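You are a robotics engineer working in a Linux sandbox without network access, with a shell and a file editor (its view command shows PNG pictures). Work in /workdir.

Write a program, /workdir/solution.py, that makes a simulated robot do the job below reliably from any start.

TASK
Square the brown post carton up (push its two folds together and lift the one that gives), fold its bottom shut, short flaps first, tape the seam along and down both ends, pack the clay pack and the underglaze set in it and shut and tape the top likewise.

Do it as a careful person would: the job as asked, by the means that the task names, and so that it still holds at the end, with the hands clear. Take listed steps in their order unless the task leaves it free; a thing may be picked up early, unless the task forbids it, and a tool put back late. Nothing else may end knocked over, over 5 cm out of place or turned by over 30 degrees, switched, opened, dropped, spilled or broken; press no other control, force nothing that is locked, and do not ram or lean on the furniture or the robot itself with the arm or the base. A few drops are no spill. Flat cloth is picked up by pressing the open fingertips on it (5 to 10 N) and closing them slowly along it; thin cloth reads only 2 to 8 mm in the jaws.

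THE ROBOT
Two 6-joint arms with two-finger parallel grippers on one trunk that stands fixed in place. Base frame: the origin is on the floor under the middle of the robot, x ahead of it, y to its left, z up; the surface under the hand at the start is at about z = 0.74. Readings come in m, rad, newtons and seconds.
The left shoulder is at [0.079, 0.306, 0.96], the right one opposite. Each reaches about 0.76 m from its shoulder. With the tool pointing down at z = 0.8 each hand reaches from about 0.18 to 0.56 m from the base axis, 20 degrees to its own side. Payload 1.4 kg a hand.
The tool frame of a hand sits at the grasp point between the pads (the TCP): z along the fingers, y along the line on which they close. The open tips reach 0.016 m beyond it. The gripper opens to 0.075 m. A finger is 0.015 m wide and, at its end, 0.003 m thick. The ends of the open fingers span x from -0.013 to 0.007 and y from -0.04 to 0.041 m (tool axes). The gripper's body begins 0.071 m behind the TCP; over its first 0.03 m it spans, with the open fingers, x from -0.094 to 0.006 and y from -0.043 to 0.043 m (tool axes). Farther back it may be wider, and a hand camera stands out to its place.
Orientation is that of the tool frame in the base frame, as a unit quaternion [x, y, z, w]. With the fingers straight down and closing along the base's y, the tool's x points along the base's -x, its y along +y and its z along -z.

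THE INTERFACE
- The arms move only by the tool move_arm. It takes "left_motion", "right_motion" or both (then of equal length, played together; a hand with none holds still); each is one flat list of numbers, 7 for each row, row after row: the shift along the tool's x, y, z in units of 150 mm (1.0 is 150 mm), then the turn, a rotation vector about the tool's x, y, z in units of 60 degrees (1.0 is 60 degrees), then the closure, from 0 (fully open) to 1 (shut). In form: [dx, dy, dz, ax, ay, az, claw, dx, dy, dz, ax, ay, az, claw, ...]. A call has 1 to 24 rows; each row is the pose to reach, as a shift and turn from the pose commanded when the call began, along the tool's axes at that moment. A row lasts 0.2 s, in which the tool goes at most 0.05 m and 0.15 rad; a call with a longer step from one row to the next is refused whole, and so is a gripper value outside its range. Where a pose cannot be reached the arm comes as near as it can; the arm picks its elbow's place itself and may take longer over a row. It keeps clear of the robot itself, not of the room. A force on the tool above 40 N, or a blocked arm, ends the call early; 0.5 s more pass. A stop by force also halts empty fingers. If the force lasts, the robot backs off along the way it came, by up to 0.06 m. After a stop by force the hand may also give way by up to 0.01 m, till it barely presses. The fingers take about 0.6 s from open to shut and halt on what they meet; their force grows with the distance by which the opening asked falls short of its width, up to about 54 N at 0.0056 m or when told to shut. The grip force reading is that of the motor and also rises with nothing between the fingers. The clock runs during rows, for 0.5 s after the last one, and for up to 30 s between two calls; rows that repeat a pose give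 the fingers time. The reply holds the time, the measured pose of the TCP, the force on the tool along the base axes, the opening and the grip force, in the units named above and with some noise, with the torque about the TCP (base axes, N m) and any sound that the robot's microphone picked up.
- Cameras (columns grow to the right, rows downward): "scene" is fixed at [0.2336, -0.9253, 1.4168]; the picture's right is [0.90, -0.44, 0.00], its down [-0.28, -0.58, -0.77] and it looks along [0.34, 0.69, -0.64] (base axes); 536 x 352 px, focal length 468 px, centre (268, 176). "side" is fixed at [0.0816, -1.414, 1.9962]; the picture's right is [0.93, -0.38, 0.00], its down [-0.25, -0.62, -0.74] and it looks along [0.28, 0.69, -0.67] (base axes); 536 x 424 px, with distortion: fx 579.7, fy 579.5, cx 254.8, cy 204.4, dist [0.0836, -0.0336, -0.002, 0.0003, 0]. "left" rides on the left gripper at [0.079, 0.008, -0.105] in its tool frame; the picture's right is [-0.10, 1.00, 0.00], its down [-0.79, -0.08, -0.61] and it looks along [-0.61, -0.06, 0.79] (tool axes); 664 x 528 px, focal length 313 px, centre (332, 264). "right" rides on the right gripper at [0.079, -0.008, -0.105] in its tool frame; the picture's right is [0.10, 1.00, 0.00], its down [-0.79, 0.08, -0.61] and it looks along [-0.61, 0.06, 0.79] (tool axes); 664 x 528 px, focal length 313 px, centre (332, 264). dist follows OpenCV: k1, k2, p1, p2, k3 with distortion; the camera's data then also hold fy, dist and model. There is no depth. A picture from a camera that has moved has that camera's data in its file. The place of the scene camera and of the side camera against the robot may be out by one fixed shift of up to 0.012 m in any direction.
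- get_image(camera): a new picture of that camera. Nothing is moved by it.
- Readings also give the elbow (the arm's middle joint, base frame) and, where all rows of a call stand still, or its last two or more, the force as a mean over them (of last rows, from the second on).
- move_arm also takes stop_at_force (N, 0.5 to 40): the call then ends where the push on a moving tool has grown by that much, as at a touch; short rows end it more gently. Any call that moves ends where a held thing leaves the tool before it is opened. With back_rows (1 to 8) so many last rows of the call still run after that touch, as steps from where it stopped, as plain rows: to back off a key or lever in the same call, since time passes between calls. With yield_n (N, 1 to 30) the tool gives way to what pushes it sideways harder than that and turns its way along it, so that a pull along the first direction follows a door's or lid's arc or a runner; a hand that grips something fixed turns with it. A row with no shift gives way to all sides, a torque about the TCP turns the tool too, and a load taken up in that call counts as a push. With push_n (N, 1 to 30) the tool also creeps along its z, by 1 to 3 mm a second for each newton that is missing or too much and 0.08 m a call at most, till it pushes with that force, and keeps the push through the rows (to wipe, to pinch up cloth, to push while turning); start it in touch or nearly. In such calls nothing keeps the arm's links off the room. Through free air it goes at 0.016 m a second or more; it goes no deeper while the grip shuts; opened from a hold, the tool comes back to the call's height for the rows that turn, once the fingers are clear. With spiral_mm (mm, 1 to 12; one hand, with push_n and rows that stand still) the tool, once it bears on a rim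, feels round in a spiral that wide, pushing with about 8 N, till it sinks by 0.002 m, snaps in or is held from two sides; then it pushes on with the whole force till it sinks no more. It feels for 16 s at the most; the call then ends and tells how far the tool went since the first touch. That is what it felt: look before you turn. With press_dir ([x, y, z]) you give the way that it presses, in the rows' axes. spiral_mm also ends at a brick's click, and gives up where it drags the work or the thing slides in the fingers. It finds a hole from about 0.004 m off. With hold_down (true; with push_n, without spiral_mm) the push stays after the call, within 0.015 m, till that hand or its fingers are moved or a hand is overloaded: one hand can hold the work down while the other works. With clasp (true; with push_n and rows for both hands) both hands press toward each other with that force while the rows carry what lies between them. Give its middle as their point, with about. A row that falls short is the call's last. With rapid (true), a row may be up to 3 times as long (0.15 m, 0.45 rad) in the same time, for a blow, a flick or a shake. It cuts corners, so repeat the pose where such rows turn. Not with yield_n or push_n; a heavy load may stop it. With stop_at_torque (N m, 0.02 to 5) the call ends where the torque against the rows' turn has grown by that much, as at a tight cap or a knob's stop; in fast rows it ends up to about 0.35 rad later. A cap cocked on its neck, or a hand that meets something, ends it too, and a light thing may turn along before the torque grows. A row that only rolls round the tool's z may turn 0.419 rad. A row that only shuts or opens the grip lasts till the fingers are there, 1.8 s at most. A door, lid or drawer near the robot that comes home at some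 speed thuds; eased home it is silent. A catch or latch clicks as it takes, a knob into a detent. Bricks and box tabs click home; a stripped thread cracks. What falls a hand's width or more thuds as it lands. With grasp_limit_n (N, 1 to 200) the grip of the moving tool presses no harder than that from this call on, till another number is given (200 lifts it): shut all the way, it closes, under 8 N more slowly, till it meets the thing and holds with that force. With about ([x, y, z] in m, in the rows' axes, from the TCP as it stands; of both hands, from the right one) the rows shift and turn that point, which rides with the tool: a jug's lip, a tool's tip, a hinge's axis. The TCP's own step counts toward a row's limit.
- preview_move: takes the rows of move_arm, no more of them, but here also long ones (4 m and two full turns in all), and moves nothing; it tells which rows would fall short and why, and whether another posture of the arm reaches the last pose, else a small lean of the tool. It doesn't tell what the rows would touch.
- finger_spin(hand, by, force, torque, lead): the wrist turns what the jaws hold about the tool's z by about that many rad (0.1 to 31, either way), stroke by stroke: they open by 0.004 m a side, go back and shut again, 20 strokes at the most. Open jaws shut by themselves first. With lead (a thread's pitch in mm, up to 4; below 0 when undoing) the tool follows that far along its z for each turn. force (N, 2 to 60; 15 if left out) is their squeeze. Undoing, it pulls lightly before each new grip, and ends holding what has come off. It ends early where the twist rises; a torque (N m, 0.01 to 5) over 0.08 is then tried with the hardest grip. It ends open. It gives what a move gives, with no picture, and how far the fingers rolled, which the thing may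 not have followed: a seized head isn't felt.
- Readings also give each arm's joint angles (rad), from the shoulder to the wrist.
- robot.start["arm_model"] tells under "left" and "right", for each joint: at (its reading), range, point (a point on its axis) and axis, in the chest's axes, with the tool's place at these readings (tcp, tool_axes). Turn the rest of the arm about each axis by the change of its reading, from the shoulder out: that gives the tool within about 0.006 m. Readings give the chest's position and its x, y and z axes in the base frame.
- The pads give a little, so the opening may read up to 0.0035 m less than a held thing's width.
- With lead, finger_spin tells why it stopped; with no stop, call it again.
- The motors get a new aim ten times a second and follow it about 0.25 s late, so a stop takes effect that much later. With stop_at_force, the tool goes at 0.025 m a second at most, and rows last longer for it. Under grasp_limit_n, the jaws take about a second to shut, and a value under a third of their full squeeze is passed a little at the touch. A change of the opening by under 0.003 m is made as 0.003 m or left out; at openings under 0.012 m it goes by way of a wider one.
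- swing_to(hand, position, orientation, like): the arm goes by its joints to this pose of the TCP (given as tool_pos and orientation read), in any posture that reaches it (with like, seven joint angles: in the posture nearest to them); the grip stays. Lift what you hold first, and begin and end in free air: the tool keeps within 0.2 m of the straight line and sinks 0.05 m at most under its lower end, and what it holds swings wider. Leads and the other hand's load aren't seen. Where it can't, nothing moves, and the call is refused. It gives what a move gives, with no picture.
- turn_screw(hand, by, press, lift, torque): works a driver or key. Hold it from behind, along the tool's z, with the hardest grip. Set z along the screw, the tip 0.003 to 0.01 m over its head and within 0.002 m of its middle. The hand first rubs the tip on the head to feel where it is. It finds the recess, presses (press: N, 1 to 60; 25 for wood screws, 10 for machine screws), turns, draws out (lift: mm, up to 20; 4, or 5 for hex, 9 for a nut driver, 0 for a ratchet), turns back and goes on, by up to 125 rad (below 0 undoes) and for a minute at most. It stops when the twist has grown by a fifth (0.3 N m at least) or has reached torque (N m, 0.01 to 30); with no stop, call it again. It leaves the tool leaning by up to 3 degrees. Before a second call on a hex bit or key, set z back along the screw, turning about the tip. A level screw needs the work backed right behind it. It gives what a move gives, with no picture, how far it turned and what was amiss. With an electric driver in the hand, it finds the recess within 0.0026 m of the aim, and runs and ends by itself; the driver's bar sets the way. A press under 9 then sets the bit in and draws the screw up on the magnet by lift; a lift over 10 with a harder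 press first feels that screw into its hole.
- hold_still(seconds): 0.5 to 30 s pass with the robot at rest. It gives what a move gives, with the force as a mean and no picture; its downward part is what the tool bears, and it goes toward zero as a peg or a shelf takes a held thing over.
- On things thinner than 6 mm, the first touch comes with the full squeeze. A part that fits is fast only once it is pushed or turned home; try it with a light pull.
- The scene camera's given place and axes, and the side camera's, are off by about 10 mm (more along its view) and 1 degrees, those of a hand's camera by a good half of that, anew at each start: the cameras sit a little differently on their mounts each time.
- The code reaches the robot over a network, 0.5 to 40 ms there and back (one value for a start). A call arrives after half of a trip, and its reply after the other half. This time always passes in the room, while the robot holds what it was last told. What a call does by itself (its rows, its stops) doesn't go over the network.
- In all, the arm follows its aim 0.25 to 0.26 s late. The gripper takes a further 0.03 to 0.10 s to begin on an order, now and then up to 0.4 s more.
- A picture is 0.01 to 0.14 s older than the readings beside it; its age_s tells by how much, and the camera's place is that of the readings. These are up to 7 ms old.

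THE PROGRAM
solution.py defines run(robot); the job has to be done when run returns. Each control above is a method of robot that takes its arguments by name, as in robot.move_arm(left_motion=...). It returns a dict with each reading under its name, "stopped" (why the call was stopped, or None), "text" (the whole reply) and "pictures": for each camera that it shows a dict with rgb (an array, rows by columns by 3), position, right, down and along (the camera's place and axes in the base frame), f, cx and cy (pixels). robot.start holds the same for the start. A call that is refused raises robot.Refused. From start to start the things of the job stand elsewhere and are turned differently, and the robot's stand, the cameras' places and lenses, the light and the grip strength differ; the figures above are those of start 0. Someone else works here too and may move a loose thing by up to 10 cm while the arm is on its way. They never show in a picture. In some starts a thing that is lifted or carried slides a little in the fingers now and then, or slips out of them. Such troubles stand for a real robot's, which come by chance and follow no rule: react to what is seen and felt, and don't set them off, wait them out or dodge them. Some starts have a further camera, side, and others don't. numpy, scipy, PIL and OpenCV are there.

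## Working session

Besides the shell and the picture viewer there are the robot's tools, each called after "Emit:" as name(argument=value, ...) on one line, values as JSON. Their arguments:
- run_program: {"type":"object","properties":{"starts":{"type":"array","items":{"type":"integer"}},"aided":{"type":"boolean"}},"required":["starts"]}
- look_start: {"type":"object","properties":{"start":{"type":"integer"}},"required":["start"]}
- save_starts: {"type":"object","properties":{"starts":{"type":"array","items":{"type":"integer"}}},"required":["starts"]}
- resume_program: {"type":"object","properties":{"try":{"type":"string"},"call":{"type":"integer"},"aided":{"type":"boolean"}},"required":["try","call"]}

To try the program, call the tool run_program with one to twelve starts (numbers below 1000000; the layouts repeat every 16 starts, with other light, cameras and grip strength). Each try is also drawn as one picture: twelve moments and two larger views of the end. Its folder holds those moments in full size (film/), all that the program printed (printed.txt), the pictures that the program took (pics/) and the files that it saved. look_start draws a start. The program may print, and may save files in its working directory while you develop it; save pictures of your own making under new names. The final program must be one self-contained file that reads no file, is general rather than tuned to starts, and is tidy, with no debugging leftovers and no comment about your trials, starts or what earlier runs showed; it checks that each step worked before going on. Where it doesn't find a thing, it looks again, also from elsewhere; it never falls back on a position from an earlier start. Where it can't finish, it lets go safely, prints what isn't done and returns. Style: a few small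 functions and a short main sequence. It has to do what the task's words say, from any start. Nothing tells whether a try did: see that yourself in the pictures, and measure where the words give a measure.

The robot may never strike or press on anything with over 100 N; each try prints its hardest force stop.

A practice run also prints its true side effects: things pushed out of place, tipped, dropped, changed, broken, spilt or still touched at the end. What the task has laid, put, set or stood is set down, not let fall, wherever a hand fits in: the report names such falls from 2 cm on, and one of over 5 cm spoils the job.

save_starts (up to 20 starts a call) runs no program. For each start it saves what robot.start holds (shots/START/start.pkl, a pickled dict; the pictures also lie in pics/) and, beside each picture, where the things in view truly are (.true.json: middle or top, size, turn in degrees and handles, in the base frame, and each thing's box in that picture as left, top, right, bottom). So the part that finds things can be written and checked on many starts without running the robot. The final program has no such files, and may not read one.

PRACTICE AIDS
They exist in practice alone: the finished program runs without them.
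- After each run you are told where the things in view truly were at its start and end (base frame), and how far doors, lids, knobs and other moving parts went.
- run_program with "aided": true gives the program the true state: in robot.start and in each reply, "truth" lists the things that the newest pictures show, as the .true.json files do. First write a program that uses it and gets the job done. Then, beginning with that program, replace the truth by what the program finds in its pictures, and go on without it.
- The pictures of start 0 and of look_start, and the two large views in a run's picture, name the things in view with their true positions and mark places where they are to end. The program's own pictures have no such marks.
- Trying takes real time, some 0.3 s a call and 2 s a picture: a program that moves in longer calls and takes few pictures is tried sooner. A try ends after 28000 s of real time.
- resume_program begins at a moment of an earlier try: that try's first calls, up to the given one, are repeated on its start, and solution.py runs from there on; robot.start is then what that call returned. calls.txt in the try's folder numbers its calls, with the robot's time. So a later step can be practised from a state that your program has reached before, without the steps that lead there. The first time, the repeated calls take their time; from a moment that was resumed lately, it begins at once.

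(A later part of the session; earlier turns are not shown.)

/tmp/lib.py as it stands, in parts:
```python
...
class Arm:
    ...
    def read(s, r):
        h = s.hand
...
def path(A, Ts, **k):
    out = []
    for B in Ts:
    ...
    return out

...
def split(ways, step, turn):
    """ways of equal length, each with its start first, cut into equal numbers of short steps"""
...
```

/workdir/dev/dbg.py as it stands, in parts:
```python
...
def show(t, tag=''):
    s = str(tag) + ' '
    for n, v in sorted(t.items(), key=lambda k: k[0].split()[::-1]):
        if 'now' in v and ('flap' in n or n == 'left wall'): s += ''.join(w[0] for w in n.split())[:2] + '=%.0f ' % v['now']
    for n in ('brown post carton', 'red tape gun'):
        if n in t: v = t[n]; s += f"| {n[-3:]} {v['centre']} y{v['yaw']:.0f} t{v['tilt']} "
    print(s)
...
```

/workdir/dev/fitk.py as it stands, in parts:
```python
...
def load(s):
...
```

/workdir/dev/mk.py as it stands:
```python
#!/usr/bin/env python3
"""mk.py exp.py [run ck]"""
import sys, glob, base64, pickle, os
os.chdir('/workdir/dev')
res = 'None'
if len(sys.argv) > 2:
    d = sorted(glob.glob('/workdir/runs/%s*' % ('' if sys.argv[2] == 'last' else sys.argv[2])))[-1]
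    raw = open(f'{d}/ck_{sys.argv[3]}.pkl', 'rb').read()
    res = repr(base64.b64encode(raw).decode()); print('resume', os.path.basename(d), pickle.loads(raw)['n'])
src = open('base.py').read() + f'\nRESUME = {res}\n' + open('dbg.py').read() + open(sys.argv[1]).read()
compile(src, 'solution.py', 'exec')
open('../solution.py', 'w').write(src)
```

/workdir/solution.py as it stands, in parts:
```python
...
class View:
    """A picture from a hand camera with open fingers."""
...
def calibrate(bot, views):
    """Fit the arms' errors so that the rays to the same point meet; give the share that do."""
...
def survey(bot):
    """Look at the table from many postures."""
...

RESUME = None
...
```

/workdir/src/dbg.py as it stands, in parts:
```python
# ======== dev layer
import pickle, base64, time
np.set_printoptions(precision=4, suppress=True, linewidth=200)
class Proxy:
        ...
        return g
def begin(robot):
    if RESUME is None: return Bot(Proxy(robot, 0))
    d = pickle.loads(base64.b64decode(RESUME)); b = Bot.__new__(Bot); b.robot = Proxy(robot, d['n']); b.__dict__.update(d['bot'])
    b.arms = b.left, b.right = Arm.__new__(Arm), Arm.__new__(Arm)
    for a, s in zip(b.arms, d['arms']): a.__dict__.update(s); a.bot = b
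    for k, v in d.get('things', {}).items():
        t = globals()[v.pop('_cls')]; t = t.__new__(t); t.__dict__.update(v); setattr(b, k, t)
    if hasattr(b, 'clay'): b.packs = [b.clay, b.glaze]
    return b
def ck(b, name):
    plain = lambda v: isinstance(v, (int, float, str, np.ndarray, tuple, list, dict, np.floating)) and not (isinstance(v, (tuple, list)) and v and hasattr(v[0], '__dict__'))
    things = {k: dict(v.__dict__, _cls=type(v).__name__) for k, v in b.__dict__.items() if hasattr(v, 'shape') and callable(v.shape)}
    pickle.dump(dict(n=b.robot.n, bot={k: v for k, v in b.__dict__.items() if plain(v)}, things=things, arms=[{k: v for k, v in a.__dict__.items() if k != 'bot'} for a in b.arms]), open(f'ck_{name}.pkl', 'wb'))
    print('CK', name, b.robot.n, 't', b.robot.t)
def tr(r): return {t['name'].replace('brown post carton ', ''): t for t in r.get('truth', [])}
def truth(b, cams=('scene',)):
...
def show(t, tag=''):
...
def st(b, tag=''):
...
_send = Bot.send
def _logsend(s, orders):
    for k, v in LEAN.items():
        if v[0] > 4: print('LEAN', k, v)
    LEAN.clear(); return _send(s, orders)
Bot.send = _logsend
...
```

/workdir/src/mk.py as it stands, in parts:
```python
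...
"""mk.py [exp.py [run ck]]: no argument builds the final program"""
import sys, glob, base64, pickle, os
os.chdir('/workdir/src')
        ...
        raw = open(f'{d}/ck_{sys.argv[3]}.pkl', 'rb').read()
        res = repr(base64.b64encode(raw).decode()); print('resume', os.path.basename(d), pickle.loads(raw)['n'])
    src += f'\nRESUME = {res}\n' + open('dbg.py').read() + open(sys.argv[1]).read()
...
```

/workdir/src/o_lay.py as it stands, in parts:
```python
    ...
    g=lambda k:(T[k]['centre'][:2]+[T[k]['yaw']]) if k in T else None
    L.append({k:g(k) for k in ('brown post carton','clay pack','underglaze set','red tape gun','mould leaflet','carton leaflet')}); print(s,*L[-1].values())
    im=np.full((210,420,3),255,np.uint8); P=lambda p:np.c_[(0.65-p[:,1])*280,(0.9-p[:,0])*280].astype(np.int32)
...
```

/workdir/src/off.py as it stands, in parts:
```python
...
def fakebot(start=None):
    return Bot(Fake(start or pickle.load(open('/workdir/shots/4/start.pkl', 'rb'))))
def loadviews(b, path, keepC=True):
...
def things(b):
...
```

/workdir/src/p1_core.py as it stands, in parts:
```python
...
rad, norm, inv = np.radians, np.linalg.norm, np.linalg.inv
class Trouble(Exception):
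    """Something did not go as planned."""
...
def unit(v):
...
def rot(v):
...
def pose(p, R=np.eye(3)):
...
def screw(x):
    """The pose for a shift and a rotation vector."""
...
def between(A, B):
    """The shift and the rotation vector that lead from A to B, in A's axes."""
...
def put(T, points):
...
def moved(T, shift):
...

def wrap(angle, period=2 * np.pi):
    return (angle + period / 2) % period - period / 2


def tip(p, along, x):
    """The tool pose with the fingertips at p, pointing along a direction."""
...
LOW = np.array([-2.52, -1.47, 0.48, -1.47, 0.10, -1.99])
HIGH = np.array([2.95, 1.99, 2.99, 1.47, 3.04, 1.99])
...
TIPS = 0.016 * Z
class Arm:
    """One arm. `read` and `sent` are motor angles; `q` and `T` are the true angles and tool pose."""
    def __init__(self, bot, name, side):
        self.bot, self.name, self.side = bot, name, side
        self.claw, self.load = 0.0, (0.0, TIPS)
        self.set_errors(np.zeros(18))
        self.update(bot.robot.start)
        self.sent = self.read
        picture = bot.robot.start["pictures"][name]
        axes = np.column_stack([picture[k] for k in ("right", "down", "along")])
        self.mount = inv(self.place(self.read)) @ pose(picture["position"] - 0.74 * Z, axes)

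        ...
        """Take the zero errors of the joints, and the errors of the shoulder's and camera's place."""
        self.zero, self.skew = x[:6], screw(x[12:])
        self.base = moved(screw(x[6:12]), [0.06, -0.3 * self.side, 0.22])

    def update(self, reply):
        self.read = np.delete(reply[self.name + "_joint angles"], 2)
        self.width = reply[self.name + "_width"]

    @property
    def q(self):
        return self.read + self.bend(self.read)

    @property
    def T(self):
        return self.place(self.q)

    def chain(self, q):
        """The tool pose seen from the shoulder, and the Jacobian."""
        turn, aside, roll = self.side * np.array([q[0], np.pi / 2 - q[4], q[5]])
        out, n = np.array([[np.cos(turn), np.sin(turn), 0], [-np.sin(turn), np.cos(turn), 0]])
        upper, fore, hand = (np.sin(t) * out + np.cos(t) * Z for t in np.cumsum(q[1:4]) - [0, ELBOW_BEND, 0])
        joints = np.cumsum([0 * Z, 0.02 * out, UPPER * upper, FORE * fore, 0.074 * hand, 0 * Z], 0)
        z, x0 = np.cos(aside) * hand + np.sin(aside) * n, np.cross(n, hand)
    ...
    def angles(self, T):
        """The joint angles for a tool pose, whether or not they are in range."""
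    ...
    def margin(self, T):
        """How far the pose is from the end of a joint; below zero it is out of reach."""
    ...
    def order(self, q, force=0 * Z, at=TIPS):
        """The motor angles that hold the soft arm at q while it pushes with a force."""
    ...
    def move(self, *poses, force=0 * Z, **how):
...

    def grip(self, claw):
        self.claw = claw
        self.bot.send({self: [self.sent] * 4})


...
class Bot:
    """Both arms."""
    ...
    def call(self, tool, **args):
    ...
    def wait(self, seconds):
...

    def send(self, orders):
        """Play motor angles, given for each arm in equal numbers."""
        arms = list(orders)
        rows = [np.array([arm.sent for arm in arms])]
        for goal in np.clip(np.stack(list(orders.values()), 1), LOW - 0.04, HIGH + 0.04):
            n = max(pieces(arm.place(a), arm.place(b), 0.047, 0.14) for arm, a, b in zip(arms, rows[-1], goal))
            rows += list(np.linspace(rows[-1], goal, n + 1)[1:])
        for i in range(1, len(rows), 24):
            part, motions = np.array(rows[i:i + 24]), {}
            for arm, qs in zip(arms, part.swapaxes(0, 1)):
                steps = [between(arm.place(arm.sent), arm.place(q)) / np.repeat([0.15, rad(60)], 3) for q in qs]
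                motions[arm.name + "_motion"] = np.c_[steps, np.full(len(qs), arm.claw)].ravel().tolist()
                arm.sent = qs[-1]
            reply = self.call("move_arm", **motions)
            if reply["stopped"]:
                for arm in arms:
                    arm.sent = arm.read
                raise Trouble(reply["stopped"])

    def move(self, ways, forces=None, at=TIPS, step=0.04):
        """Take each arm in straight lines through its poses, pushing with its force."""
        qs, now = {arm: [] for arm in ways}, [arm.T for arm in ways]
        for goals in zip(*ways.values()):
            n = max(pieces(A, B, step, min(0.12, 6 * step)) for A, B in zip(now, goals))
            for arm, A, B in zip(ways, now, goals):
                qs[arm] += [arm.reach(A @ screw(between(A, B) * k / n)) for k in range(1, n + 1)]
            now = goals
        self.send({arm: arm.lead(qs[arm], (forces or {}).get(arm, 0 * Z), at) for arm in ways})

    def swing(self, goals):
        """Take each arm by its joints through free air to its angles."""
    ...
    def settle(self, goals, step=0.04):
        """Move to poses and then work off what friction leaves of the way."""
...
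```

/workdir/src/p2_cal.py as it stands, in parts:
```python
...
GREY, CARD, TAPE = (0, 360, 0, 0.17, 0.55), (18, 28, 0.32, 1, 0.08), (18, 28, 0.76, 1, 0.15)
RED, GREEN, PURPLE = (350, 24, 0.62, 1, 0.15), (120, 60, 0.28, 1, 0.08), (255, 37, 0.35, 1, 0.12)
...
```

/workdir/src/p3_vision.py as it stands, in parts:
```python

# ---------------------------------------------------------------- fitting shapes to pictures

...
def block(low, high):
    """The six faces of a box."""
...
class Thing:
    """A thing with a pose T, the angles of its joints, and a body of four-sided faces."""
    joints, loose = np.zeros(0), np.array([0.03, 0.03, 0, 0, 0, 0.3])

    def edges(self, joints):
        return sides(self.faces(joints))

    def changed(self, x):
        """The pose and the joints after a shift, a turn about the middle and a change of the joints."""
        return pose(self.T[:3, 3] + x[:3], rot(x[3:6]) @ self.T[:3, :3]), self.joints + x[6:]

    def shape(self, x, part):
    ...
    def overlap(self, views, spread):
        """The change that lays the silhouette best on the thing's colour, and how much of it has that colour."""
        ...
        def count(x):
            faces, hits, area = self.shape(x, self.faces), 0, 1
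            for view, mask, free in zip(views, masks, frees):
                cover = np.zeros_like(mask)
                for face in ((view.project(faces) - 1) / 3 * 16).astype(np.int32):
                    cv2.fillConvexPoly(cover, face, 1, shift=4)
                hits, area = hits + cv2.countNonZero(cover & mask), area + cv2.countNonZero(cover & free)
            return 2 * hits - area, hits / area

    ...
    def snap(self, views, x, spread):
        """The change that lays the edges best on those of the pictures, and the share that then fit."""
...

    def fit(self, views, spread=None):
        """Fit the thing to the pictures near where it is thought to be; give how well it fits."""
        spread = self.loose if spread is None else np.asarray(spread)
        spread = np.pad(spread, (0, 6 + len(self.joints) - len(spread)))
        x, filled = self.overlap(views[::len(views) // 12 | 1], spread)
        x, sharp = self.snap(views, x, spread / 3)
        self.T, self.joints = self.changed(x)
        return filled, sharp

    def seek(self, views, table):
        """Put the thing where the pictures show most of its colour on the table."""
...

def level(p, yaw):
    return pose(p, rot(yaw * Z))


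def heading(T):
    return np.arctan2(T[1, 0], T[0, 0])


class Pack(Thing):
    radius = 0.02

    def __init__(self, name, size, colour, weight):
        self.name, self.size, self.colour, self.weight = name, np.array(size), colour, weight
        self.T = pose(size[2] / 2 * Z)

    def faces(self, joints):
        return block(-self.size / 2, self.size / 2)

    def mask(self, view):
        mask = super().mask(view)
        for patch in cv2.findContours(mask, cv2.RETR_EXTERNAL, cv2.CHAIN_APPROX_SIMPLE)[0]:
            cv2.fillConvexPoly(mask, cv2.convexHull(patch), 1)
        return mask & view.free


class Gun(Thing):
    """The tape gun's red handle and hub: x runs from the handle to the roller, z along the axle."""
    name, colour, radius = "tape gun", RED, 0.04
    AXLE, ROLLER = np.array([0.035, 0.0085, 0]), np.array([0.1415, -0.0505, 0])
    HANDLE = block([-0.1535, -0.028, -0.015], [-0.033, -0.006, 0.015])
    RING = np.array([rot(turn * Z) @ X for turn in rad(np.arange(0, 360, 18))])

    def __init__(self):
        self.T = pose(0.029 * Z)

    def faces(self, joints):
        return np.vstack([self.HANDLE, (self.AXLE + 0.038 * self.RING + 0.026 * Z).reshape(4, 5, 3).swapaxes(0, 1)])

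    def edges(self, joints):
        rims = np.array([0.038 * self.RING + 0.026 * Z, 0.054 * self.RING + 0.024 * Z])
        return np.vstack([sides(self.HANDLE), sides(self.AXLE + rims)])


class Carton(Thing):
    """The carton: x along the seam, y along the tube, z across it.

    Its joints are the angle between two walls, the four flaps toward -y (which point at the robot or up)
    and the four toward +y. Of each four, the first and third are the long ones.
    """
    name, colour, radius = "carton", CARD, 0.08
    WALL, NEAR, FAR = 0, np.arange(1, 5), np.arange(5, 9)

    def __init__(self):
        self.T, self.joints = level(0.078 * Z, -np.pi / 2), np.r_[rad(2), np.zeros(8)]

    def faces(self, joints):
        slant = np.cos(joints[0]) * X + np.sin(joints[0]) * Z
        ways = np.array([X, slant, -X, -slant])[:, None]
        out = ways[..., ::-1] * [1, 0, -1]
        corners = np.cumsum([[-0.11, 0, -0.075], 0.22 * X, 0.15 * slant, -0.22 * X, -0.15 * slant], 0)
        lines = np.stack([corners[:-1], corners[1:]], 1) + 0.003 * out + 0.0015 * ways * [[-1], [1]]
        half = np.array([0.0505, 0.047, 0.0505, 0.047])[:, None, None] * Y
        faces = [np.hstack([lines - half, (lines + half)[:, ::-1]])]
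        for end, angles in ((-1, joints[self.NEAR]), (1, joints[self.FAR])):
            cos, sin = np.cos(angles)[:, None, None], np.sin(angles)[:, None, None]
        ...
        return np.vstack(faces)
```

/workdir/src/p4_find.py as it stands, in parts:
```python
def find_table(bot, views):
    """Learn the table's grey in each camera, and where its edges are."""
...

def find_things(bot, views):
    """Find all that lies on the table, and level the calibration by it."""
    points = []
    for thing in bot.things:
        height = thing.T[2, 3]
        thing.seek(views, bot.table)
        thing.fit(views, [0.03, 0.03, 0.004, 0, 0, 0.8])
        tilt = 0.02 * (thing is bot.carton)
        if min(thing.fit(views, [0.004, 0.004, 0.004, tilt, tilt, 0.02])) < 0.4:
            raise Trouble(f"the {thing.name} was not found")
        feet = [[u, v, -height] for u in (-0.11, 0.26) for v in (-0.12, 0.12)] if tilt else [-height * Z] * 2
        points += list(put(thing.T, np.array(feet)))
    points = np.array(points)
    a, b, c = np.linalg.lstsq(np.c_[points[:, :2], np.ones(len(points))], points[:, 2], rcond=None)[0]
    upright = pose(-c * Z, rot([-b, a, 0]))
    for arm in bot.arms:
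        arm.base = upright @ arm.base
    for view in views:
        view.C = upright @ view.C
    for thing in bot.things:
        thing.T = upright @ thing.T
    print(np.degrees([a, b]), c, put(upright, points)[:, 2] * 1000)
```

```bash
cd /workdir/src; python3 - <<'E'
s=open('p1_core.py').read()
s=s.replace('''def wrap(''','''def level(p, yaw):
    return pose(p, rot(yaw * Z))


def heading(T):
    return np.arctan2(T[1, 0], T[0, 0])


def blend(A, B, part):
    """The pose part of the way from A to B."""
    return A @ screw(between(A, B) * part)


def wrap(''')
s=s.replace("arm.reach(A @ screw(between(A, B) * k / n))","arm.reach(blend(A, B, k / n))")
s=s.replace('''    def grip(self, claw):
        self.claw = claw
        self.bot.send({self: [self.sent] * 4})
''','''    def grip(self, claw, limit=200):
        self.claw = claw
        self.bot.send({self: [self.sent] * 6}, grasp_limit_n=limit)

    def regain(self):
        """After a call that was cut short, tell the motors anew to stay where they are."""
        self.sent = np.clip(self.order(self.q), LOW, HIGH)
        T = moved(self.chain(self.sent)[0], [0.06, -0.3 * self.side, 0.96])
        self.bot.call("swing_to", hand=self.name, position=T[:3, 3].tolist(),
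                      orientation=Rotation.from_matrix(T[:3, :3]).as_quat().tolist(),
                      like=np.insert(self.sent, 2, 0).tolist())
''')
s=s.replace("def send(self, orders):","def send(self, orders, **options):").replace('"move_arm", **motions)','"move_arm", **motions, **options)')
s=s.replace('''            if reply["stopped"]:
                for arm in arms:
                    arm.sent = arm.read
                raise Trouble(reply["stopped"])''','''            if reply["stopped"] or "out of reach" in reply["text"]:
                for arm in arms:
                    arm.regain()
                raise Trouble(reply["stopped"] or "a hand could not get there")''')
s=s.replace("self.claw, self.load = 0.0, (0.0, TIPS)","self.claw, self.load, self.holds = 0.0, (0.0, TIPS), None")
open('p1_core.py','w').write(s)

s=open('p3_vision.py').read()
a=s.index("def level("); b=s.index("class Pack(")
s=s[:a]+s[b:]
s=s.replace("return 2 * hits - area, hits / area","return 2 * hits - area - 5 * norm(x / (spread + 1e-9))**2, hits / area")
s=s.replace('''    joints, loose = np.zeros(0), np.array([0.03, 0.03, 0, 0, 0, 0.3])
''','''    joints, least_fill = np.zeros(0), 0.6
''')
s=s.replace('''    def fit(self, views, spread=None):
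        """Fit the thing to the pictures near where it is thought to be; give how well it fits."""
        spread = self.loose if spread is None else np.asarray(spread)
        spread = np.pad(spread, (0, 6 + len(self.joints) - len(spread)))
        x, filled = self.overlap(views[::len(views) // 12 | 1], spread)
        x, sharp = self.snap(views, x, spread / 3)
        self.T, self.joints = self.changed(x)
        return filled, sharp
''','''    def fit(self, views, spread=(0.02, 0.02, 0, 0, 0, 0.3)):
        """Fit the thing to the pictures near where it is thought to be; tell whether it is there."""
        spread = np.pad(spread, (0, 6 + len(self.joints) - len(spread)))
        x, filled = self.overlap(views[::len(views) // 12 | 1], spread)
        x, sharp = self.snap(views, x, spread / 3)
        found = filled > self.least_fill and sharp > 0.25
        if found:
            self.T, self.joints = self.changed(x)
        return found
''')
s=s.replace('''    name, colour, radius = "carton", CARD, 0.08
''','''    name, colour, radius, least_fill = "carton", CARD, 0.08, 0.88
''')
s=s.replace('''        return mask & view.free
''','''        return mask & view.free

    def grasps(self, tilts=range(-50, 51, 10)):
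        """Tool poses across the pack, in its frame."""
        return [level(0 * Z, turn) @ tip([shift, 0, self.size[2] / 2 - 0.024], rot(-rad(tilt) * Y) @ -Z, -X)
                for turn in (0, np.pi) for tilt in tilts for shift in (0, -0.015, 0.015)]
''')
s=s.replace('''    radius = 0.02

    def __init__(self, name, size, colour, weight):
        self.name, self.size, self.colour, self.weight = name, np.array(size), colour, weight
''','''    radius, squeeze = 0.02, 25

    def __init__(self, name, size, colour, weight):
        self.name, self.size, self.colour, self.weight, self.width = name, np.array(size), colour, weight, size[1]
''')
s=s.replace('''    name, colour, radius = "tape gun", RED, 0.04
''','''    name, colour, radius, weight, width, squeeze = "tape gun", RED, 0.04, 4.1, 0.022, 200
''')
s=s.replace("block([-0.1535, -0.028, -0.015], [-0.033, -0.006, 0.015])","block([-0.155, -0.027, -0.015], [-0.032, -0.006, 0.015])").replace("0.038 * self.RING + 0.026 * Z","0.037 * self.RING + 0.027 * Z").replace("0.054 * self.RING + 0.024 * Z","0.0545 * self.RING + 0.025 * Z")
s=s.replace('''    def faces(self, joints):
        slant =''','''    @property
    def frame(self):
        """The frame on the table under the carton's middle: u, v and up."""
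        return level(self.T[:3, 3] * [1, 1, 0], heading(self.T))

    def faces(self, joints):
        slant =''')
open('p3_vision.py','w').write(s)

s=open('p4_find.py').read()
a=s.index("def find_things")
s=s[:a]+'''def find_things(bot, views):
    """Find all that lies on the table, and level the calibration by it."""
    feet = []
    for thing in bot.things:
        height, tilt = thing.T[2, 3], 0.02 * (thing is bot.carton)
        thing.seek(views, bot.table)
        thing.fit(views, [0.03, 0.03, 0.004, 0, 0, 0.8])
        if not thing.fit(views, [0.004, 0.004, 0.004, tilt, tilt, 0.02]):
            raise Trouble(f"the {thing.name} was not found")
        under = [[u, v, -height] for u in (-0.11, 0.26) for v in (-0.12, 0.12)] if tilt else [-height * Z] * 2
        feet += list(put(thing.T, np.array(under)))
        thing.T[2, 3] = height
    x, y, z = np.transpose(feet)
    a, b, c = np.linalg.lstsq(np.c_[x, y, 1 + 0 * z], z, rcond=None)[0]
    for arm in bot.arms:
        arm.base = pose(-c * Z, rot([-b, a, 0])) @ arm.base
    for thing in bot.things:
        thing.T = level(thing.T[:3, 3], heading(thing.T))


def get_bearings(bot):
    bot.carton, bot.gun = Carton(), Gun()
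    bot.packs = [Pack("clay pack", [0.1, 0.052, 0.034], GREEN, 3), Pack("underglaze set", [0.12, 0.045, 0.036], PURPLE, 1.5)]
    bot.things = [bot.carton, bot.gun, *bot.packs]
    views = survey(bot)
    if calibrate(bot, views) < 0.6:
        raise Trouble("the pictures do not agree with the arms' readings")
    find_table(bot, views)
    find_things(bot, views)


def gaze(arm, target, eye=(0.28, 0.25, 0.31)):
    """The joint angles from which the hand's camera sees the target, from high up on its own side."""
    eye = np.array([eye[0], -arm.side * np.clip(eye[1] - arm.side * target[1], 0.15, 0.5), eye[2]])
    way = unit(target - eye)
    return arm.reach(tip(eye, way + 0.2 * unit(np.cross(way, np.cross(way, Z))), -Z))


def look(bot, thing, *bends):
    """Find a thing anew with both cameras; bends tell how unsure its joints are."""
    views, target = [], thing.shape(np.zeros(6 + len(thing.joints)), thing.faces).mean((0, 1))
    for eye in (0.28, 0.25, 0.31), (0.42, 0.3, 0.33), (0.24, 0.15, 0.36):
        arms = [arm for arm in bot.arms if arm.holds is None]
        for arm in arms:
            arm.claw = 0.0
        bot.swing({arm: gaze(arm, target, eye) for arm in arms})
        views += [View(arm) for arm in arms]
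        if thing.fit(views, [0.02, 0.02, 0, 0, 0, 0.3, *bends]):
            return
        thing.seek(views, bot.table)
        if thing.fit(views, [0.03, 0.03, 0, 0, 0, 0.8, *bends]):
            return
    raise Trouble(f"the {thing.name} was not found")
'''
open('p4_find.py','w').write(s)
E
cat > p5_hands.py <<'E'


# ---------------------------------------------------------------- handling

def poke(arm, p, pitch=rad(58)):
    """The tool pose with the fingertips at p, pointing down and away from the shoulder."""
    out = unit((p - arm.base[:3, 3]) * [1, 1, 0])
    return tip(p, np.cos(pitch) * out - np.sin(pitch) * Z, -Z)


def raised(T, height):
    return moved(T, max(height - put(T, TIPS)[2], 0) * Z)


def travel(bot, goals, height):
    """Take the hands up to a height, across, and down to their poses."""
    bot.move({arm: [raised(arm.T, height)] for arm in goals})
    bot.swing({arm: arm.reach(raised(T, height)) for arm, T in goals.items()})
    bot.move({arm: [T] for arm, T in goals.items()})


def lift_off(bot, arms, height=0.12):
    bot.move({arm: [moved(arm.T, height * Z)] for arm in arms})


def touch_down(bot, goals):
    """Lower the fingertips till they rest on what lies at their poses; give the poses where they do."""
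    bot.settle({arm: moved(T, 0.008 * Z) for arm, T in goals.items()}, step=0.02)
    bot.move({arm: [moved(T, -0.007 * Z)] for arm, T in goals.items()}, step=0.005)
    return {arm: moved(T, (put(arm.T, TIPS) - put(T, TIPS)) * Z) for arm, T in goals.items()}


def steer(bot, start, end, points, press):
    """Press fingertips on points of a thing and slide it over the table from one frame to another."""
    def poses(part):
        return {arm: poke(arm, put(blend(start, end, part), np.array(p))) for arm, p in points.items()}

    for arm in points:
        arm.claw = 1.0
    travel(bot, {arm: moved(T, 0.03 * Z) for arm, T in poses(0).items()}, max(p[2] for p in points.values()) + 0.1)
    touch_down(bot, poses(0))
    bot.move({arm: [T] for arm, T in poses(0).items()}, {arm: -press * Z for arm in points})
    for part in np.linspace(0.25, 1, 4):
        ways = {arm: [poses(part - 0.125)[arm], T] for arm, T in poses(part).items()}
        pulls = {arm: press * (0.4 * unit(put(b, TIPS) - put(a, TIPS)) - Z) for arm, (a, b) in ways.items()}
        bot.move(ways, pulls, step=0.012)
    lift_off(bot, points)


def clearance(T, other):
    """How far the open fingers stay from another pack."""
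    fingers = np.array([[x, y, 0] for x in (-0.015, 0.007) for y in (-0.043, 0.043)])
    return (abs(put(inv(other.T) @ T, fingers)) - other.size / 2)[:, :2].max(1).min()


def best_grasp(arm, pack, grasps):
    """The grasp that is in reach, upright and clear of the other pack."""
    other = next(p for p in arm.bot.packs if p is not pack)
    return max(grasps, key=lambda G: min(arm.margin(pack.T @ G), 0.05) * 4 - 0.3 * (1 + G[2, 2])
               - abs(put(G, TIPS)[0]) + 15 * min(clearance(pack.T @ G, other), 0.008))


def pick(arm, thing, grasp):
    """Take a thing off the table."""
    bot, arm.claw = arm.bot, 0.0
    travel(bot, {arm: moved(thing.T @ grasp, 0.1 * Z)}, 0.24)
    before = thing.T
    if not thing.fit([View(arm)]) or norm(between(before, thing.T) * [1, 1, 1, 0, 0, 0.1]) > 0.025:
        raise Trouble(f"the {thing.name} is no longer where it was")
    T = thing.T @ grasp
    bot.settle({arm: moved(T, 0.045 * Z)})
    bot.settle({arm: T}, step=0.015)
    if norm(put(arm.T, TIPS) - put(T, TIPS)) > 0.008:
        raise Trouble(f"the fingers did not get round the {thing.name}")
    arm.grip(1.0, thing.squeeze)
    if abs(arm.width - thing.width) > 0.007:
        arm.grip(0.0)
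        raise Trouble(f"the {thing.name} is not in the fingers")
    arm.holds, thing.hand = thing, inv(thing.T) @ arm.T
    thing.hand[1, 3] = grasp[1, 3]
    arm.load = thing.weight, inv(thing.hand)[:3, 3]
    arm.move(moved(arm.T, 0.05 * Z), step=0.02)


def set_down(arm, place, claw=0.0):
    """Lower the held thing to a pose and let go of it."""
    bot, thing = arm.bot, arm.holds
    T = place @ thing.hand
    bot.settle({arm: moved(T, 0.02 * Z)}, step=0.02)
    arm.load = 0.0, TIPS
    arm.move(moved(T, -0.004 * Z), step=0.006)
    arm.move(arm.T)
    arm.grip(claw)
    arm.holds, thing.T = None, place
    arm.move(moved(arm.T, 0.06 * Z), step=0.02)


def withdraw(bot):
    """Get both hands up and free, whatever they were doing."""
    for arm in bot.arms:
        if arm.holds is not None and arm.width < arm.holds.width - 0.008:
            arm.holds, arm.load = None, (0.0, TIPS)
    bot.move({arm: [raised(moved(arm.T, -0.04 * arm.T[:3, 2]), 0.1), raised(moved(arm.T, -0.04 * arm.T[:3, 2]), 0.29)]
              for arm in bot.arms}, step=0.025)
    for arm in bot.arms:
        if arm.holds is not None:
            travel(bot, {arm: moved(arm.holds.T @ arm.holds.hand, 0.06 * Z)}, 0.29)
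            set_down(arm, arm.holds.T)


def until(bot, done, act, check, what, tries=4):
    """Act and check till it is done."""
    for _ in range(tries):
        if done():
            return
        try:
            act()
        except Trouble as trouble:
            print(f"{what}: {trouble}")
            withdraw(bot)
        check()
    if not done():
        raise Trouble(f"{what} did not work")
E
cat > p6_square.py <<'E'


# ---------------------------------------------------------------- making room and squaring up

def flat_spot(bot):
    return level([max(0.47, bot.front + 0.15), max(bot.gun.T[1, 3] + 0.44, -0.12), 0], -np.pi / 2)


def at_hand(bot, pack):
    """Whether the pack lies out of the carton's way where the left hand can take it upright."""
    reach = max(bot.left.margin(pack.T @ grasp) for grasp in pack.grasps([10]))
    return reach > 0 and pack.T[1, 3] > min(flat_spot(bot)[1, 3] + 0.33, bot.left_edge - 0.075)


def park(bot, pack):
    """Move a pack to the table's left end; from out of reach, first draw it nearer."""
    arm, other = bot.left, next(p for p in bot.packs if p is not pack)
    grasp = best_grasp(arm, pack, pack.grasps())
    if arm.margin(pack.T @ grasp) < -0.1:
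        nearer = 0.11 * unit((arm.base[:3, 3] - pack.T[:3, 3]) * [1, 1, 0])
        return steer(bot, pack.T, moved(pack.T, nearer), {arm: pack.size * Z / 2}, 7)
    slots = [np.array([x, y, pack.size[2] / 2]) for y in min(bot.left_edge - 0.055, 0.42) - np.arange(0, 0.07, 0.02)
             for x in max(bot.front + 0.075, 0.36) + np.arange(0, 0.2, 0.01)]
    slot = max(slots, key=lambda p: min(norm(p - other.T[:3, 3]), 0.14) - 0.1 * p[0] + 0.3 * p[1])
    place = max((level(slot, yaw) for yaw in (0, np.pi)), key=lambda P: arm.margin(P @ grasp))
    pick(arm, pack, grasp)
    travel(bot, {arm: moved(place @ pack.hand, 0.05 * Z)}, 0.07)
    set_down(arm, place)
    lift_off(bot, [arm])


def near(A, B, shift, turn):
    d = between(A, B)
    return norm(d[:3]) < shift and norm(d[3:]) < turn


def make_room(bot):
    """Put the packs aside and slide the flat carton to where both hands reach it."""
    carton, spot = bot.carton, flat_spot(bot)
    for pack in sorted(bot.packs, key=lambda p: -p.T[1, 3]):
        until(bot, lambda: at_hand(bot, pack), lambda: park(bot, pack), lambda: look(bot, pack),
              f"moving the {pack.name} aside", 5)
    look(bot, carton)
    points = {bot.left: [-0.06, -0.02, 0.007], bot.right: [0.2, -0.02, 0.011]}
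    until(bot, lambda: near(carton.frame, spot, 0.025, rad(7)), lambda: steer(bot, carton.frame, spot, points, 5),
          lambda: look(bot, carton), "sliding the carton into reach")


def lift_fold(bot, furthest):
    """Hold the lower layer by its flap, and lift the right fold and push it toward the left one.

    Folded card springs back, so it is bent well past square.
    """
    left, right, F = bot.left, bot.right, bot.carton.frame

    def holder(v, z):
        return F @ tip([0.02, v, z], [0.1, 0.66, -0.75], -X)

    def lifter(u, z):
        return F @ tip([u, -0.03, z], [-0.55, 0.3, -0.75], -Y)

    def arc(angle):
        cos, sin = np.cos(rad(angle)), np.sin(rad(angle))
        return lifter(0.11 + 0.136 * cos, 0.003 + 0.125 * sin - 0.012 * cos)

    left.claw = right.claw = 1.0
    travel(bot, {left: holder(-0.14, 0.03), right: lifter(0.278, 0.03)}, 0.2)
    rest = touch_down(bot, {left: holder(-0.14, 0), right: lifter(0.278, 0)})
    zl, zr = (put(rest[arm], TIPS)[2] for arm in bot.arms)
    for v in np.linspace(-0.138, -0.118, 5):
        bot.settle({left: holder(v, zl + 0.0045)})
    left.move(holder(-0.118, zl + 0.0015), force=-9 * Z)
    bot.settle({right: lifter(0.275, zr + 0.001)})
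    right.move(lifter(0.245, zr + 0.001), step=0.005)
    right.move(*map(arc, (10, 15, *range(20, 91, 10))), step=0.008)
    return arc, lifter
E
cat > dbg_add.py <<'E'
VIEWS = []
_vinit = View.__init__
def _loginit(s, arm):
    _vinit(s, arm); s.truth = tr(getattr(arm.bot.robot, 'seen', {})); TRUTH.update(s.truth); s.n = getattr(arm.bot.robot, 'n', 0); VIEWS.append(s)
View.__init__ = _loginit
TRUTH = {}
NAMES = {'carton': 'brown post carton', 'tape gun': 'red tape gun'}
_overlap, _snap, _fit = Thing.overlap, Thing.snap, Thing.fit
def _o(s, *a): r = _overlap(s, *a); s._f = r[1]; return r
def _s(s, *a): r = _snap(s, *a); s._s = r[1]; return r
FITS = []
def _f(s, views, *a, **k):
    before = (s.T.copy(), s.joints.copy()); r = _fit(s, views, *a, **k); t = {}
    for v in views: t.update(v.truth)
    g = t.get(NAMES.get(s.name, s.name), {}); p = put(s.T, -0.0765 * Z) if s.name == 'carton' else s.T[:3, 3]
    if len(views) < 20 or not r:
        print(f"fit {views[-1].n} {s.name[:6]} {int(r)} f{s._f:.2f} s{s._s:.2f} {(s.T[:3, 3] * 1000).round().astype(int)} y{np.degrees(heading(s.T)):.0f}", *(['err', ((p + 0.74 * Z - g['centre']) * 1000).round().astype(int), 'y', g['yaw']] if g else []), np.degrees(s.joints).round().astype(int) if len(s.joints) else '')
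        if s.name == 'carton': show(t, '    true')
        FITS.append((s.name, [v.n for v in views], before, (s.T, s.joints), a, t))
    return r
Thing.overlap, Thing.snap, Thing.fit = _o, _s, _f
def dump():
    keep = {n for f in FITS for n in f[1]}
    pickle.dump(({v.n: dict(hand=v.arm.name, read=v.read, png=cv2.imencode('.png', v.rgb)[1], C=v.C, f=v.f, centre=v.centre, grey=getattr(v.arm, 'grey', None), free=cv2.imencode('.png', v.free)[1], truth=v.truth) for v in VIEWS if v.n in keep or hasattr(v, 'keep')}, FITS), open('views.pkl', 'wb'))
def steps(b, *fs):
    try:
        for f in fs:
            f(b); ck(b, f.__name__)
    finally: dump()
def see(b, tag='', cams=('scene',)): st(b, tag); t = truth(b, cams); show(t, '    '); return t
E
python3 - <<'E'
s=open('/workdir/src/dbg.py').read()
a=s.index("def begin"); b=s.index("def tr(r)")
s=s[:a]+'''def begin(robot):
    if RESUME is None: return Bot(Proxy(robot, 0))
    d = pickle.loads(zlib.decompress(base64.b64decode(RESUME))); b = Bot.__new__(Bot); b.robot = Proxy(robot, d['n']); b.__dict__.update(d['bot'])
    b.arms = b.left, b.right = Arm.__new__(Arm), Arm.__new__(Arm); b.things = []
    for c, v in d['things']:
        t = globals()[c]; t = t.__new__(t); t.__dict__.update(v); b.things.append(t)
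    b.carton, b.gun, *b.packs = b.things
    for a, s in zip(b.arms, d['arms']): a.__dict__.update(s); a.bot = b; a.holds = None if s['holds'] is None else b.things[s['holds']]
    return b
def ck(b, name):
    plain = {k: v for k, v in b.__dict__.items() if k not in ('robot', 'arms', 'left', 'right', 'things', 'carton', 'gun', 'packs')}
    arms = [dict({k: v for k, v in a.__dict__.items() if k != 'bot'}, holds=None if a.holds is None else b.things.index(a.holds)) for a in b.arms]
    open(f'ck_{name}.pkl', 'wb').write(zlib.compress(pickle.dumps(dict(n=b.robot.n, bot=plain, things=[(type(t).__name__, t.__dict__) for t in b.things], arms=arms))))
    print('CK', name, b.robot.n, 't', round(b.robot.t))
'''+s[b:]
s=s.replace("import pickle, base64, time","import pickle, base64, time, zlib").replace("def _logsend(s, orders):","def _logsend(s, orders, **kw):").replace("_send(s, orders)","_send(s, orders, **kw)").replace("if v[0] > 4: print('LEAN', k, v)","if v[0] > 8 and v[2][2] < 0.2 or v[1] > 4: print('LEAN', k, v)")
s+=open('/workdir/src/dbg_add.py').read()
open('/workdir/src/dbg.py','w').write(s)
s=open('/workdir/src/mk.py').read()
s=s.replace("import sys,","import zlib, sys,").replace("pickle.loads(raw)","pickle.loads(zlib.decompress(raw))")
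open('/workdir/src/mk.py','w').write(s)
E
rm dbg_add.py
cat > smoke.py <<'E'
"""run ../solution.py against a kinematic stand-in; LAY=n picks the layout"""
import pickle, sys, os, zlib, numpy as np, tempfile
G = {}; exec(open('/workdir/solution.py').read(), G); os.chdir(tempfile.mkdtemp()); globals().update({k: G[k] for k in 'level rad X Y Z'.split()})
class Fake:
    class Refused(Exception): pass
    def __init__(s):
        s.start = pickle.load(open('/workdir/shots/4/start.pkl', 'rb')); s.b = G['Bot'](s); s.r = {k: v for k, v in s.start.items() if k != 'pictures'}; s.r.update(stopped=None, text='time', time=0)
        if G.get('RESUME'):
            for a, d in zip(s.b.arms, pickle.loads(zlib.decompress(G['base64'].b64decode(G['RESUME'])))['arms']): a.sent = d['sent']; s.r[a.name + '_joint angles'] = np.insert(a.sent, 2, 0)
    def move_arm(s, **k):
        for a in s.b.arms:
            if a.name + '_motion' in k:
                rows = np.array(k[a.name + '_motion']).reshape(-1, 7); assert len(rows) <= 24; T0 = P = a.place(a.sent)
                for r in rows:
                    T = T0 @ G['screw'](r[:6] * np.repeat([0.15, np.pi / 3], 3)); d = G['between'](P, T); P = T
                    assert np.linalg.norm(d[:3]) <= 0.05 and np.linalg.norm(d[3:]) <= 0.15, d
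                a.sent = a.angles(T); s.r[a.name + '_joint angles'] = np.insert(a.sent, 2, 0); s.r[a.name + '_width'] = max(0.075 * (1 - r[6]), {25: 0.048, 200: 0.022}.get(k.get('grasp_limit_n'), s.r[a.name + '_width'] if s.r[a.name + '_width'] < 0.05 else 0))
        s.r['time'] += 0.5 + 0.2 * len(rows); return dict(s.r)
    def hold_still(s, seconds): s.r['time'] += seconds; return dict(s.r)
    def swing_to(s, **k): return dict(s.r)
    def get_image(s, camera): return dict(pictures={camera: s.start['pictures'][camera]}, truth=[], text='')
G['Thing'].fit = lambda *a, **k: True
def bearings(b):
    L = pickle.load(open('/workdir/src/lay.pk', 'rb'))[int(os.environ.get('LAY', 0))]
    b.things = b.carton, b.gun, *b.packs = G['Carton'](), G['Gun'](), G['Pack']('clay pack', [.1, .052, .034], G['GREEN'], 3), G['Pack']('underglaze set', [.12, .045, .036], G['PURPLE'], 1.5)
    for t, k in zip(b.things, ('brown post carton', 'red tape gun', 'clay pack', 'underglaze set')): t.T = level([*L[k][:2], t.T[2, 3]], rad(L[k][2]))
    b.front, b.left_edge = float(os.environ.get('FRONT', 0.36)), b.gun.T[1, 3] + 0.88
    for a in b.arms: a.grey = np.array([140, 150, 145.])
    b.swing({a: G['HOME'] for a in b.arms})
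G['get_bearings'] = bearings
_steer = G['steer']
def steer(bot, start, end, *a):
    _steer(bot, start, end, *a); t = min(bot.things, key=lambda t: np.linalg.norm(t.T[:2, 3] - start[:2, 3])); t.T = end @ np.linalg.inv(start) @ t.T
G['steer'] = steer
f = Fake(); G['run'](f); print('smoke ok', round(f.r['time']))
E
cat > x2.py <<'E'
def test_regain(b):
    for a in b.arms:
        print('lag before', np.degrees(a.read - a.sent).round(2)); a.regain(); print('lag after', np.degrees(a.read - a.sent).round(2))
def opened(b):
    arc, lifter = lift_fold(b, 0); see(b, 'up')
def run(robot):
    b = begin(robot)
    steps(b, get_bearings, test_regain, make_room, opened)
E
python3 mk.py x2.py && for l in 0 1 7 12; do echo LAY $l; LAY=$l python3 smoke.py; done
```

```text
LAY 0
CK bearings 1 t 3
lag before [-0.  0.  0. -0.  0. -0.]
lag after [ 0.    0.   -0.   -0.01 -0.   -0.  ]
lag before [ 0. -0.  0. -0.  0.  0.]
lag after [ 0.    0.   -0.   -0.01 -0.   -0.  ]
CK test_regain 3 t 3
LEAN ('left', 51) (17.9, 0.6, [0.67, -0.01, 0.13], [27.0, 76.0, 14.0, 58.0, 90.0, -0.0])
LEAN ('left', 53) (16.0, 0.5, [0.67, -0.01, 0.08], [27.0, 81.0, 14.0, 53.0, 90.0, 0.0])
LEAN ('left', 54) (15.6, 0.5, [0.67, -0.01, 0.06], [27.0, 84.0, 14.0, 51.0, 90.0, -0.0])
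LEAN ('left', 55) (15.6, 0.5, [0.67, -0.01, 0.06], [27.0, 84.0, 14.0, 51.0, 90.0, -0.0])
LEAN ('left', 56) (15.6, 0.5, [0.67, -0.01, 0.06], [27.0, 84.0, 14.0, 51.0, 90.0, -0.0])
LEAN ('left', 57) (15.6, 0.5, [0.67, -0.01, 0.06], [27.0, 84.0, 14.0, 51.0, 90.0, -0.0])
LEAN ('left', 58) (15.4, 0.5, [0.67, -0.01, 0.04], [27.0, 85.0, 14.0, 49.0, 90.0, 0.0])
LEAN ('left', 59) (15.5, 0.5, [0.67, -0.01, 0.05], [27.0, 84.0, 14.0, 50.0, 90.0, -0.0])
LEAN ('left', 60) (11.9, 0.4, [0.66, -0.0, 0.05], [27.0, 84.0, 14.0, 50.0, 90.0, -0.0])
moving the underglaze set aside: the fingers did not get round the underglaze set
moving the underglaze set aside: the fingers did not get round the underglaze set
moving the underglaze set aside: the fingers did not get round the underglaze set
moving the underglaze set aside: the fingers did not get round the underglaze set
LAY 1
CK bearings 1 t 3
lag before [-0.  0.  0. -0.  0. -0.]
lag after [ 0.    0.   -0.   -0.01 -0.   -0.  ]
lag before [ 0. -0.  0. -0.  0.  0.]
lag after [ 0.    0.   -0.   -0.01 -0.   -0.  ]
CK test_regain 3 t 3
moving the clay pack aside: the fingers did not get round the clay pack
moving the clay pack aside: the fingers did not get round the clay pack
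moving the clay pack aside: the fingers did not get round the clay pack
moving the clay pack aside: the fingers did not get round the clay pack
moving the clay pack aside: the fingers did not get round the clay pack
LAY 7
CK bearings 1 t 3
lag before [-0.  0.  0. -0.  0. -0.]
lag after [ 0.    0.   -0.   -0.01 -0.   -0.  ]
lag before [ 0. -0.  0. -0.  0.  0.]
lag after [ 0.    0.   -0.   -0.01 -0.   -0.  ]
CK test_regain 3 t 3
moving the underglaze set aside: the fingers did not get round the underglaze set
moving the underglaze set aside: the fingers did not get round the underglaze set
moving the underglaze set aside: the fingers did not get round the underglaze set
moving the underglaze set aside: the fingers did not get round the underglaze set
moving the underglaze set aside: the fingers did not get round the underglaze set
LAY 12
CK bearings 1 t 3
lag before [-0.  0.  0. -0.  0. -0.]
lag after [ 0.    0.   -0.   -0.01 -0.   -0.  ]
lag before [ 0. -0.  0. -0.  0.  0.]
lag after [ 0.    0.   -0.   -0.01 -0.   -0.  ]
CK test_regain 3 t 3
LEAN ('left', 47) (10.6, 0.3, [0.57, 0.42, 0.09], [-12.0, 79.0, 14.0, 87.0, 91.0, -12.0])
LEAN ('left', 48) (10.5, 0.3, [0.57, 0.42, 0.08], [-12.0, 79.0, 14.0, 86.0, 91.0, -12.0])
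LEAN ('left', 49) (9.3, 0.3, [0.57, 0.42, 0.05], [-12.0, 82.0, 14.0, 83.0, 91.0, -12.0])
LEAN ('left', 50) (9.3, 0.3, [0.57, 0.42, 0.05], [-12.0, 82.0, 14.0, 83.0, 91.0, -12.0])
LEAN ('left', 51) (9.3, 0.3, [0.57, 0.42, 0.05], [-12.0, 82.0, 14.0, 83.0, 91.0, -12.0])
LEAN ('left', 52) (9.3, 0.3, [0.57, 0.42, 0.05], [-12.0, 82.0, 14.0, 83.0, 91.0, -12.0])
LEAN ('left', 53) (8.6, 0.2, [0.57, 0.42, 0.03], [-12.0, 85.0, 14.0, 81.0, 91.0, -12.0])
CK make_room 81 t 90
up L [361  42 -45] F[0 0 0] R [482 -64 126] F[ 0 -1  1]
     
CK opened 118 t 126
smoke ok 126Traceback (most recent call last):
  File "/workdir/src/smoke.py", line 35, in <module>
    f = Fake(); G['run'](f); print('smoke ok', round(f.r['time']))
                ~~~~~~~~^^^
  File "<string>", line 972, in run
  File "<string>", line 962, in steps
  File "<string>", line 834, in make_room
  File "<string>", line 793, in until
Trouble: moving the underglaze set aside did not work
Traceback (most recent call last):
  File "/workdir/src/smoke.py", line 35, in <module>
    f = Fake(); G['run'](f); print('smoke ok', round(f.r['time']))
                ~~~~~~~~^^^
  File "<string>", line 972, in run
  File "<string>", line 962, in steps
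  File "<string>", line 834, in make_room
  File "<string>", line 793, in until
Trouble: moving the clay pack aside did not work
Traceback (most recent call last):
  File "/workdir/src/smoke.py", line 35, in <module>
    f = Fake(); G['run'](f); print('smoke ok', round(f.r['time']))
                ~~~~~~~~^^^
  File "<string>", line 972, in run
  File "<string>", line 962, in steps
  File "<string>", line 834, in make_room
  File "<string>", line 793, in until
Trouble: moving the underglaze set aside did not work
```

```bash
cd /workdir/src; python3 - <<'E'
s=open('smoke.py').read()
s=s.replace('''                    assert np.linalg.norm(d[:3]) <= 0.05 and np.linalg.norm(d[3:]) <= 0.15, d
                a.sent = a.angles(T); s.r[a.name + '_joint angles'] = np.insert(a.sent, 2, 0);''','''                    assert np.linalg.norm(d[:3]) <= 0.05 and np.linalg.norm(d[3:]) <= 0.15, d
                    a.sent = a.angles(T); a.read = np.clip(a.read, a.sent - G['FRICTION'], a.sent + G['FRICTION'])
                s.r[a.name + '_joint angles'] = np.insert(a.read, 2, 0);''')
s=s.replace("a.sent = d['sent'];","a.sent = a.read = d['sent'];")
open('smoke.py','w').write(s)
s=open('p3_vision.py').read()
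s=s.replace("def grasps(self, tilts=range(-50, 51, 10)):\n        \"\"\"Tool poses across the pack, in its frame.\"\"\"","def grasps(self, *tilts):\n        \"\"\"Tool poses across the pack, in its frame, that lean so many degrees toward the camera.\"\"\"")
open('p3_vision.py','w').write(s)
s=open('p6_square.py').read()
s=s.replace("pack.grasps([10])","pack.grasps(10)").replace("pack.grasps())","pack.grasps(15, 25, 35, 45))")
open('p6_square.py','w').write(s)
E
python3 - <<'E'
import sys; sys.path.insert(0,'/workdir/src')
from off import *
p=Pack('',[.1,.05,.034],0,0); print(p.grasps(15)[0].round(3))
E
python3 mk.py x2.py && for l in 0 1 7 12; do echo LAY $l; LAY=$l python3 smoke.py 2>&1 | grep -v "lag\|bearings\|regain"; done
```

```text
[[-0.966  0.     0.259 -0.004]
 [ 0.     1.     0.     0.   ]
 [-0.259  0.    -0.966  0.008]
 [ 0.     0.     0.     1.   ]]
LAY 0
LEAN ('left', 43) (17.9, 0.6, [0.67, -0.01, 0.13], [27.0, 76.0, 14.0, 58.0, 90.0, -0.0])
LEAN ('left', 45) (16.0, 0.5, [0.67, -0.01, 0.08], [27.0, 81.0, 14.0, 53.0, 90.0, -0.0])
LEAN ('left', 46) (15.6, 0.5, [0.67, -0.01, 0.06], [27.0, 84.0, 14.0, 51.0, 90.0, -0.0])
LEAN ('left', 47) (15.6, 0.5, [0.67, -0.01, 0.06], [27.0, 84.0, 14.0, 51.0, 90.0, -0.0])
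LEAN ('left', 48) (15.6, 0.5, [0.67, -0.01, 0.06], [27.0, 84.0, 14.0, 51.0, 90.0, -0.0])
LEAN ('left', 49) (15.5, 0.5, [0.67, -0.01, 0.05], [27.0, 84.0, 14.0, 50.0, 90.0, -0.0])
LEAN ('left', 50) (11.9, 0.4, [0.66, -0.0, 0.05], [27.0, 84.0, 14.0, 50.0, 90.0, 0.0])
CK make_room 102 t 142
up L [ 368 -122  -42] F[0 0 0] R [ 475 -228  128] F[ 0 -1  1]
     
CK opened 133 t 174
smoke ok 174
LAY 1
Traceback (most recent call last):
  File "/workdir/src/smoke.py", line 36, in <module>
    f = Fake(); G['run'](f); print('smoke ok', round(f.r['time']))
                ~~~~~~~~^^^
  File "<string>", line 972, in run
  File "<string>", line 962, in steps
  File "<string>", line 834, in make_room
  File "<string>", line 793, in until
Trouble: moving the clay pack aside did not work
LAY 7
CK make_room 70 t 91
up L [368 -86 -39] F[0 0 0] R [ 475 -191  128] F[ 0 -1  1]
     
CK opened 104 t 125
smoke ok 125
LAY 12
CK make_room 70 t 82
up L [365  39 -30] F[0 0 0] R [474 -64 128] F[ 0 -1  1]
     
CK opened 103 t 115
smoke ok 115
```

```bash
cd /workdir/src; python3 - <<'E'
s=open('p6_square.py').read()
a=s.index("def at_hand"); b=s.index("def park")
s=s[:a]+'''def berths(bot):
    """The two places at the table's left end where the packs wait."""
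    x, y = max(bot.front + 0.07, 0.37), min(bot.left_edge - 0.05, 0.38)
    return np.array([[x, y, 0], [x + 0.135, y, 0]])


def parked(bot, pack):
    return norm((berths(bot) - pack.T[:3, 3])[:, :2], axis=1).min() < 0.03


'''+s[b:]
a=s.index("    slots = ["); b=s.index("    pick(arm, pack, grasp)")
s=s[:a]+'''    berth = max(berths(bot), key=lambda p: norm(p - other.T[:3, 3])) + pack.size * Z / 2
    place = max((level(berth, yaw) for yaw in (0, np.pi)), key=lambda P: arm.margin(P @ grasp))
'''+s[b:]
s=s.replace("lambda: at_hand(bot, pack)","lambda: parked(bot, pack)")
open('p6_square.py','w').write(s)
E
python3 mk.py x2.py && for l in 1 2 3 4 6 7 10 11 12 15; do echo LAY $l; LAY=$l python3 smoke.py 2>&1 | grep -v "lag\|bearings\|regain\|^up\|^  *$\|opened" | awk '!/LEAN/ || n++<2'; done
```

```text
LAY 1
CK make_room 68 t 88
smoke ok 120
LAY 2
CK make_room 69 t 88
smoke ok 120
LAY 3
CK make_room 68 t 86
smoke ok 119
LAY 4
CK make_room 52 t 63
smoke ok 97
LAY 6
CK make_room 68 t 82
smoke ok 116
LAY 7
CK make_room 70 t 90
smoke ok 125
LAY 10
CK make_room 68 t 85
smoke ok 118
LAY 11
LEAN ('left', 53) (9.1, 0.3, [0.5, -0.18, 0.12], [48.0, 76.0, 14.0, 58.0, 90.0, -0.0])
CK make_room 68 t 86
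smoke ok 118
LAY 12
CK make_room 70 t 82
smoke ok 115
LAY 15
CK make_room 53 t 68
smoke ok 100
```

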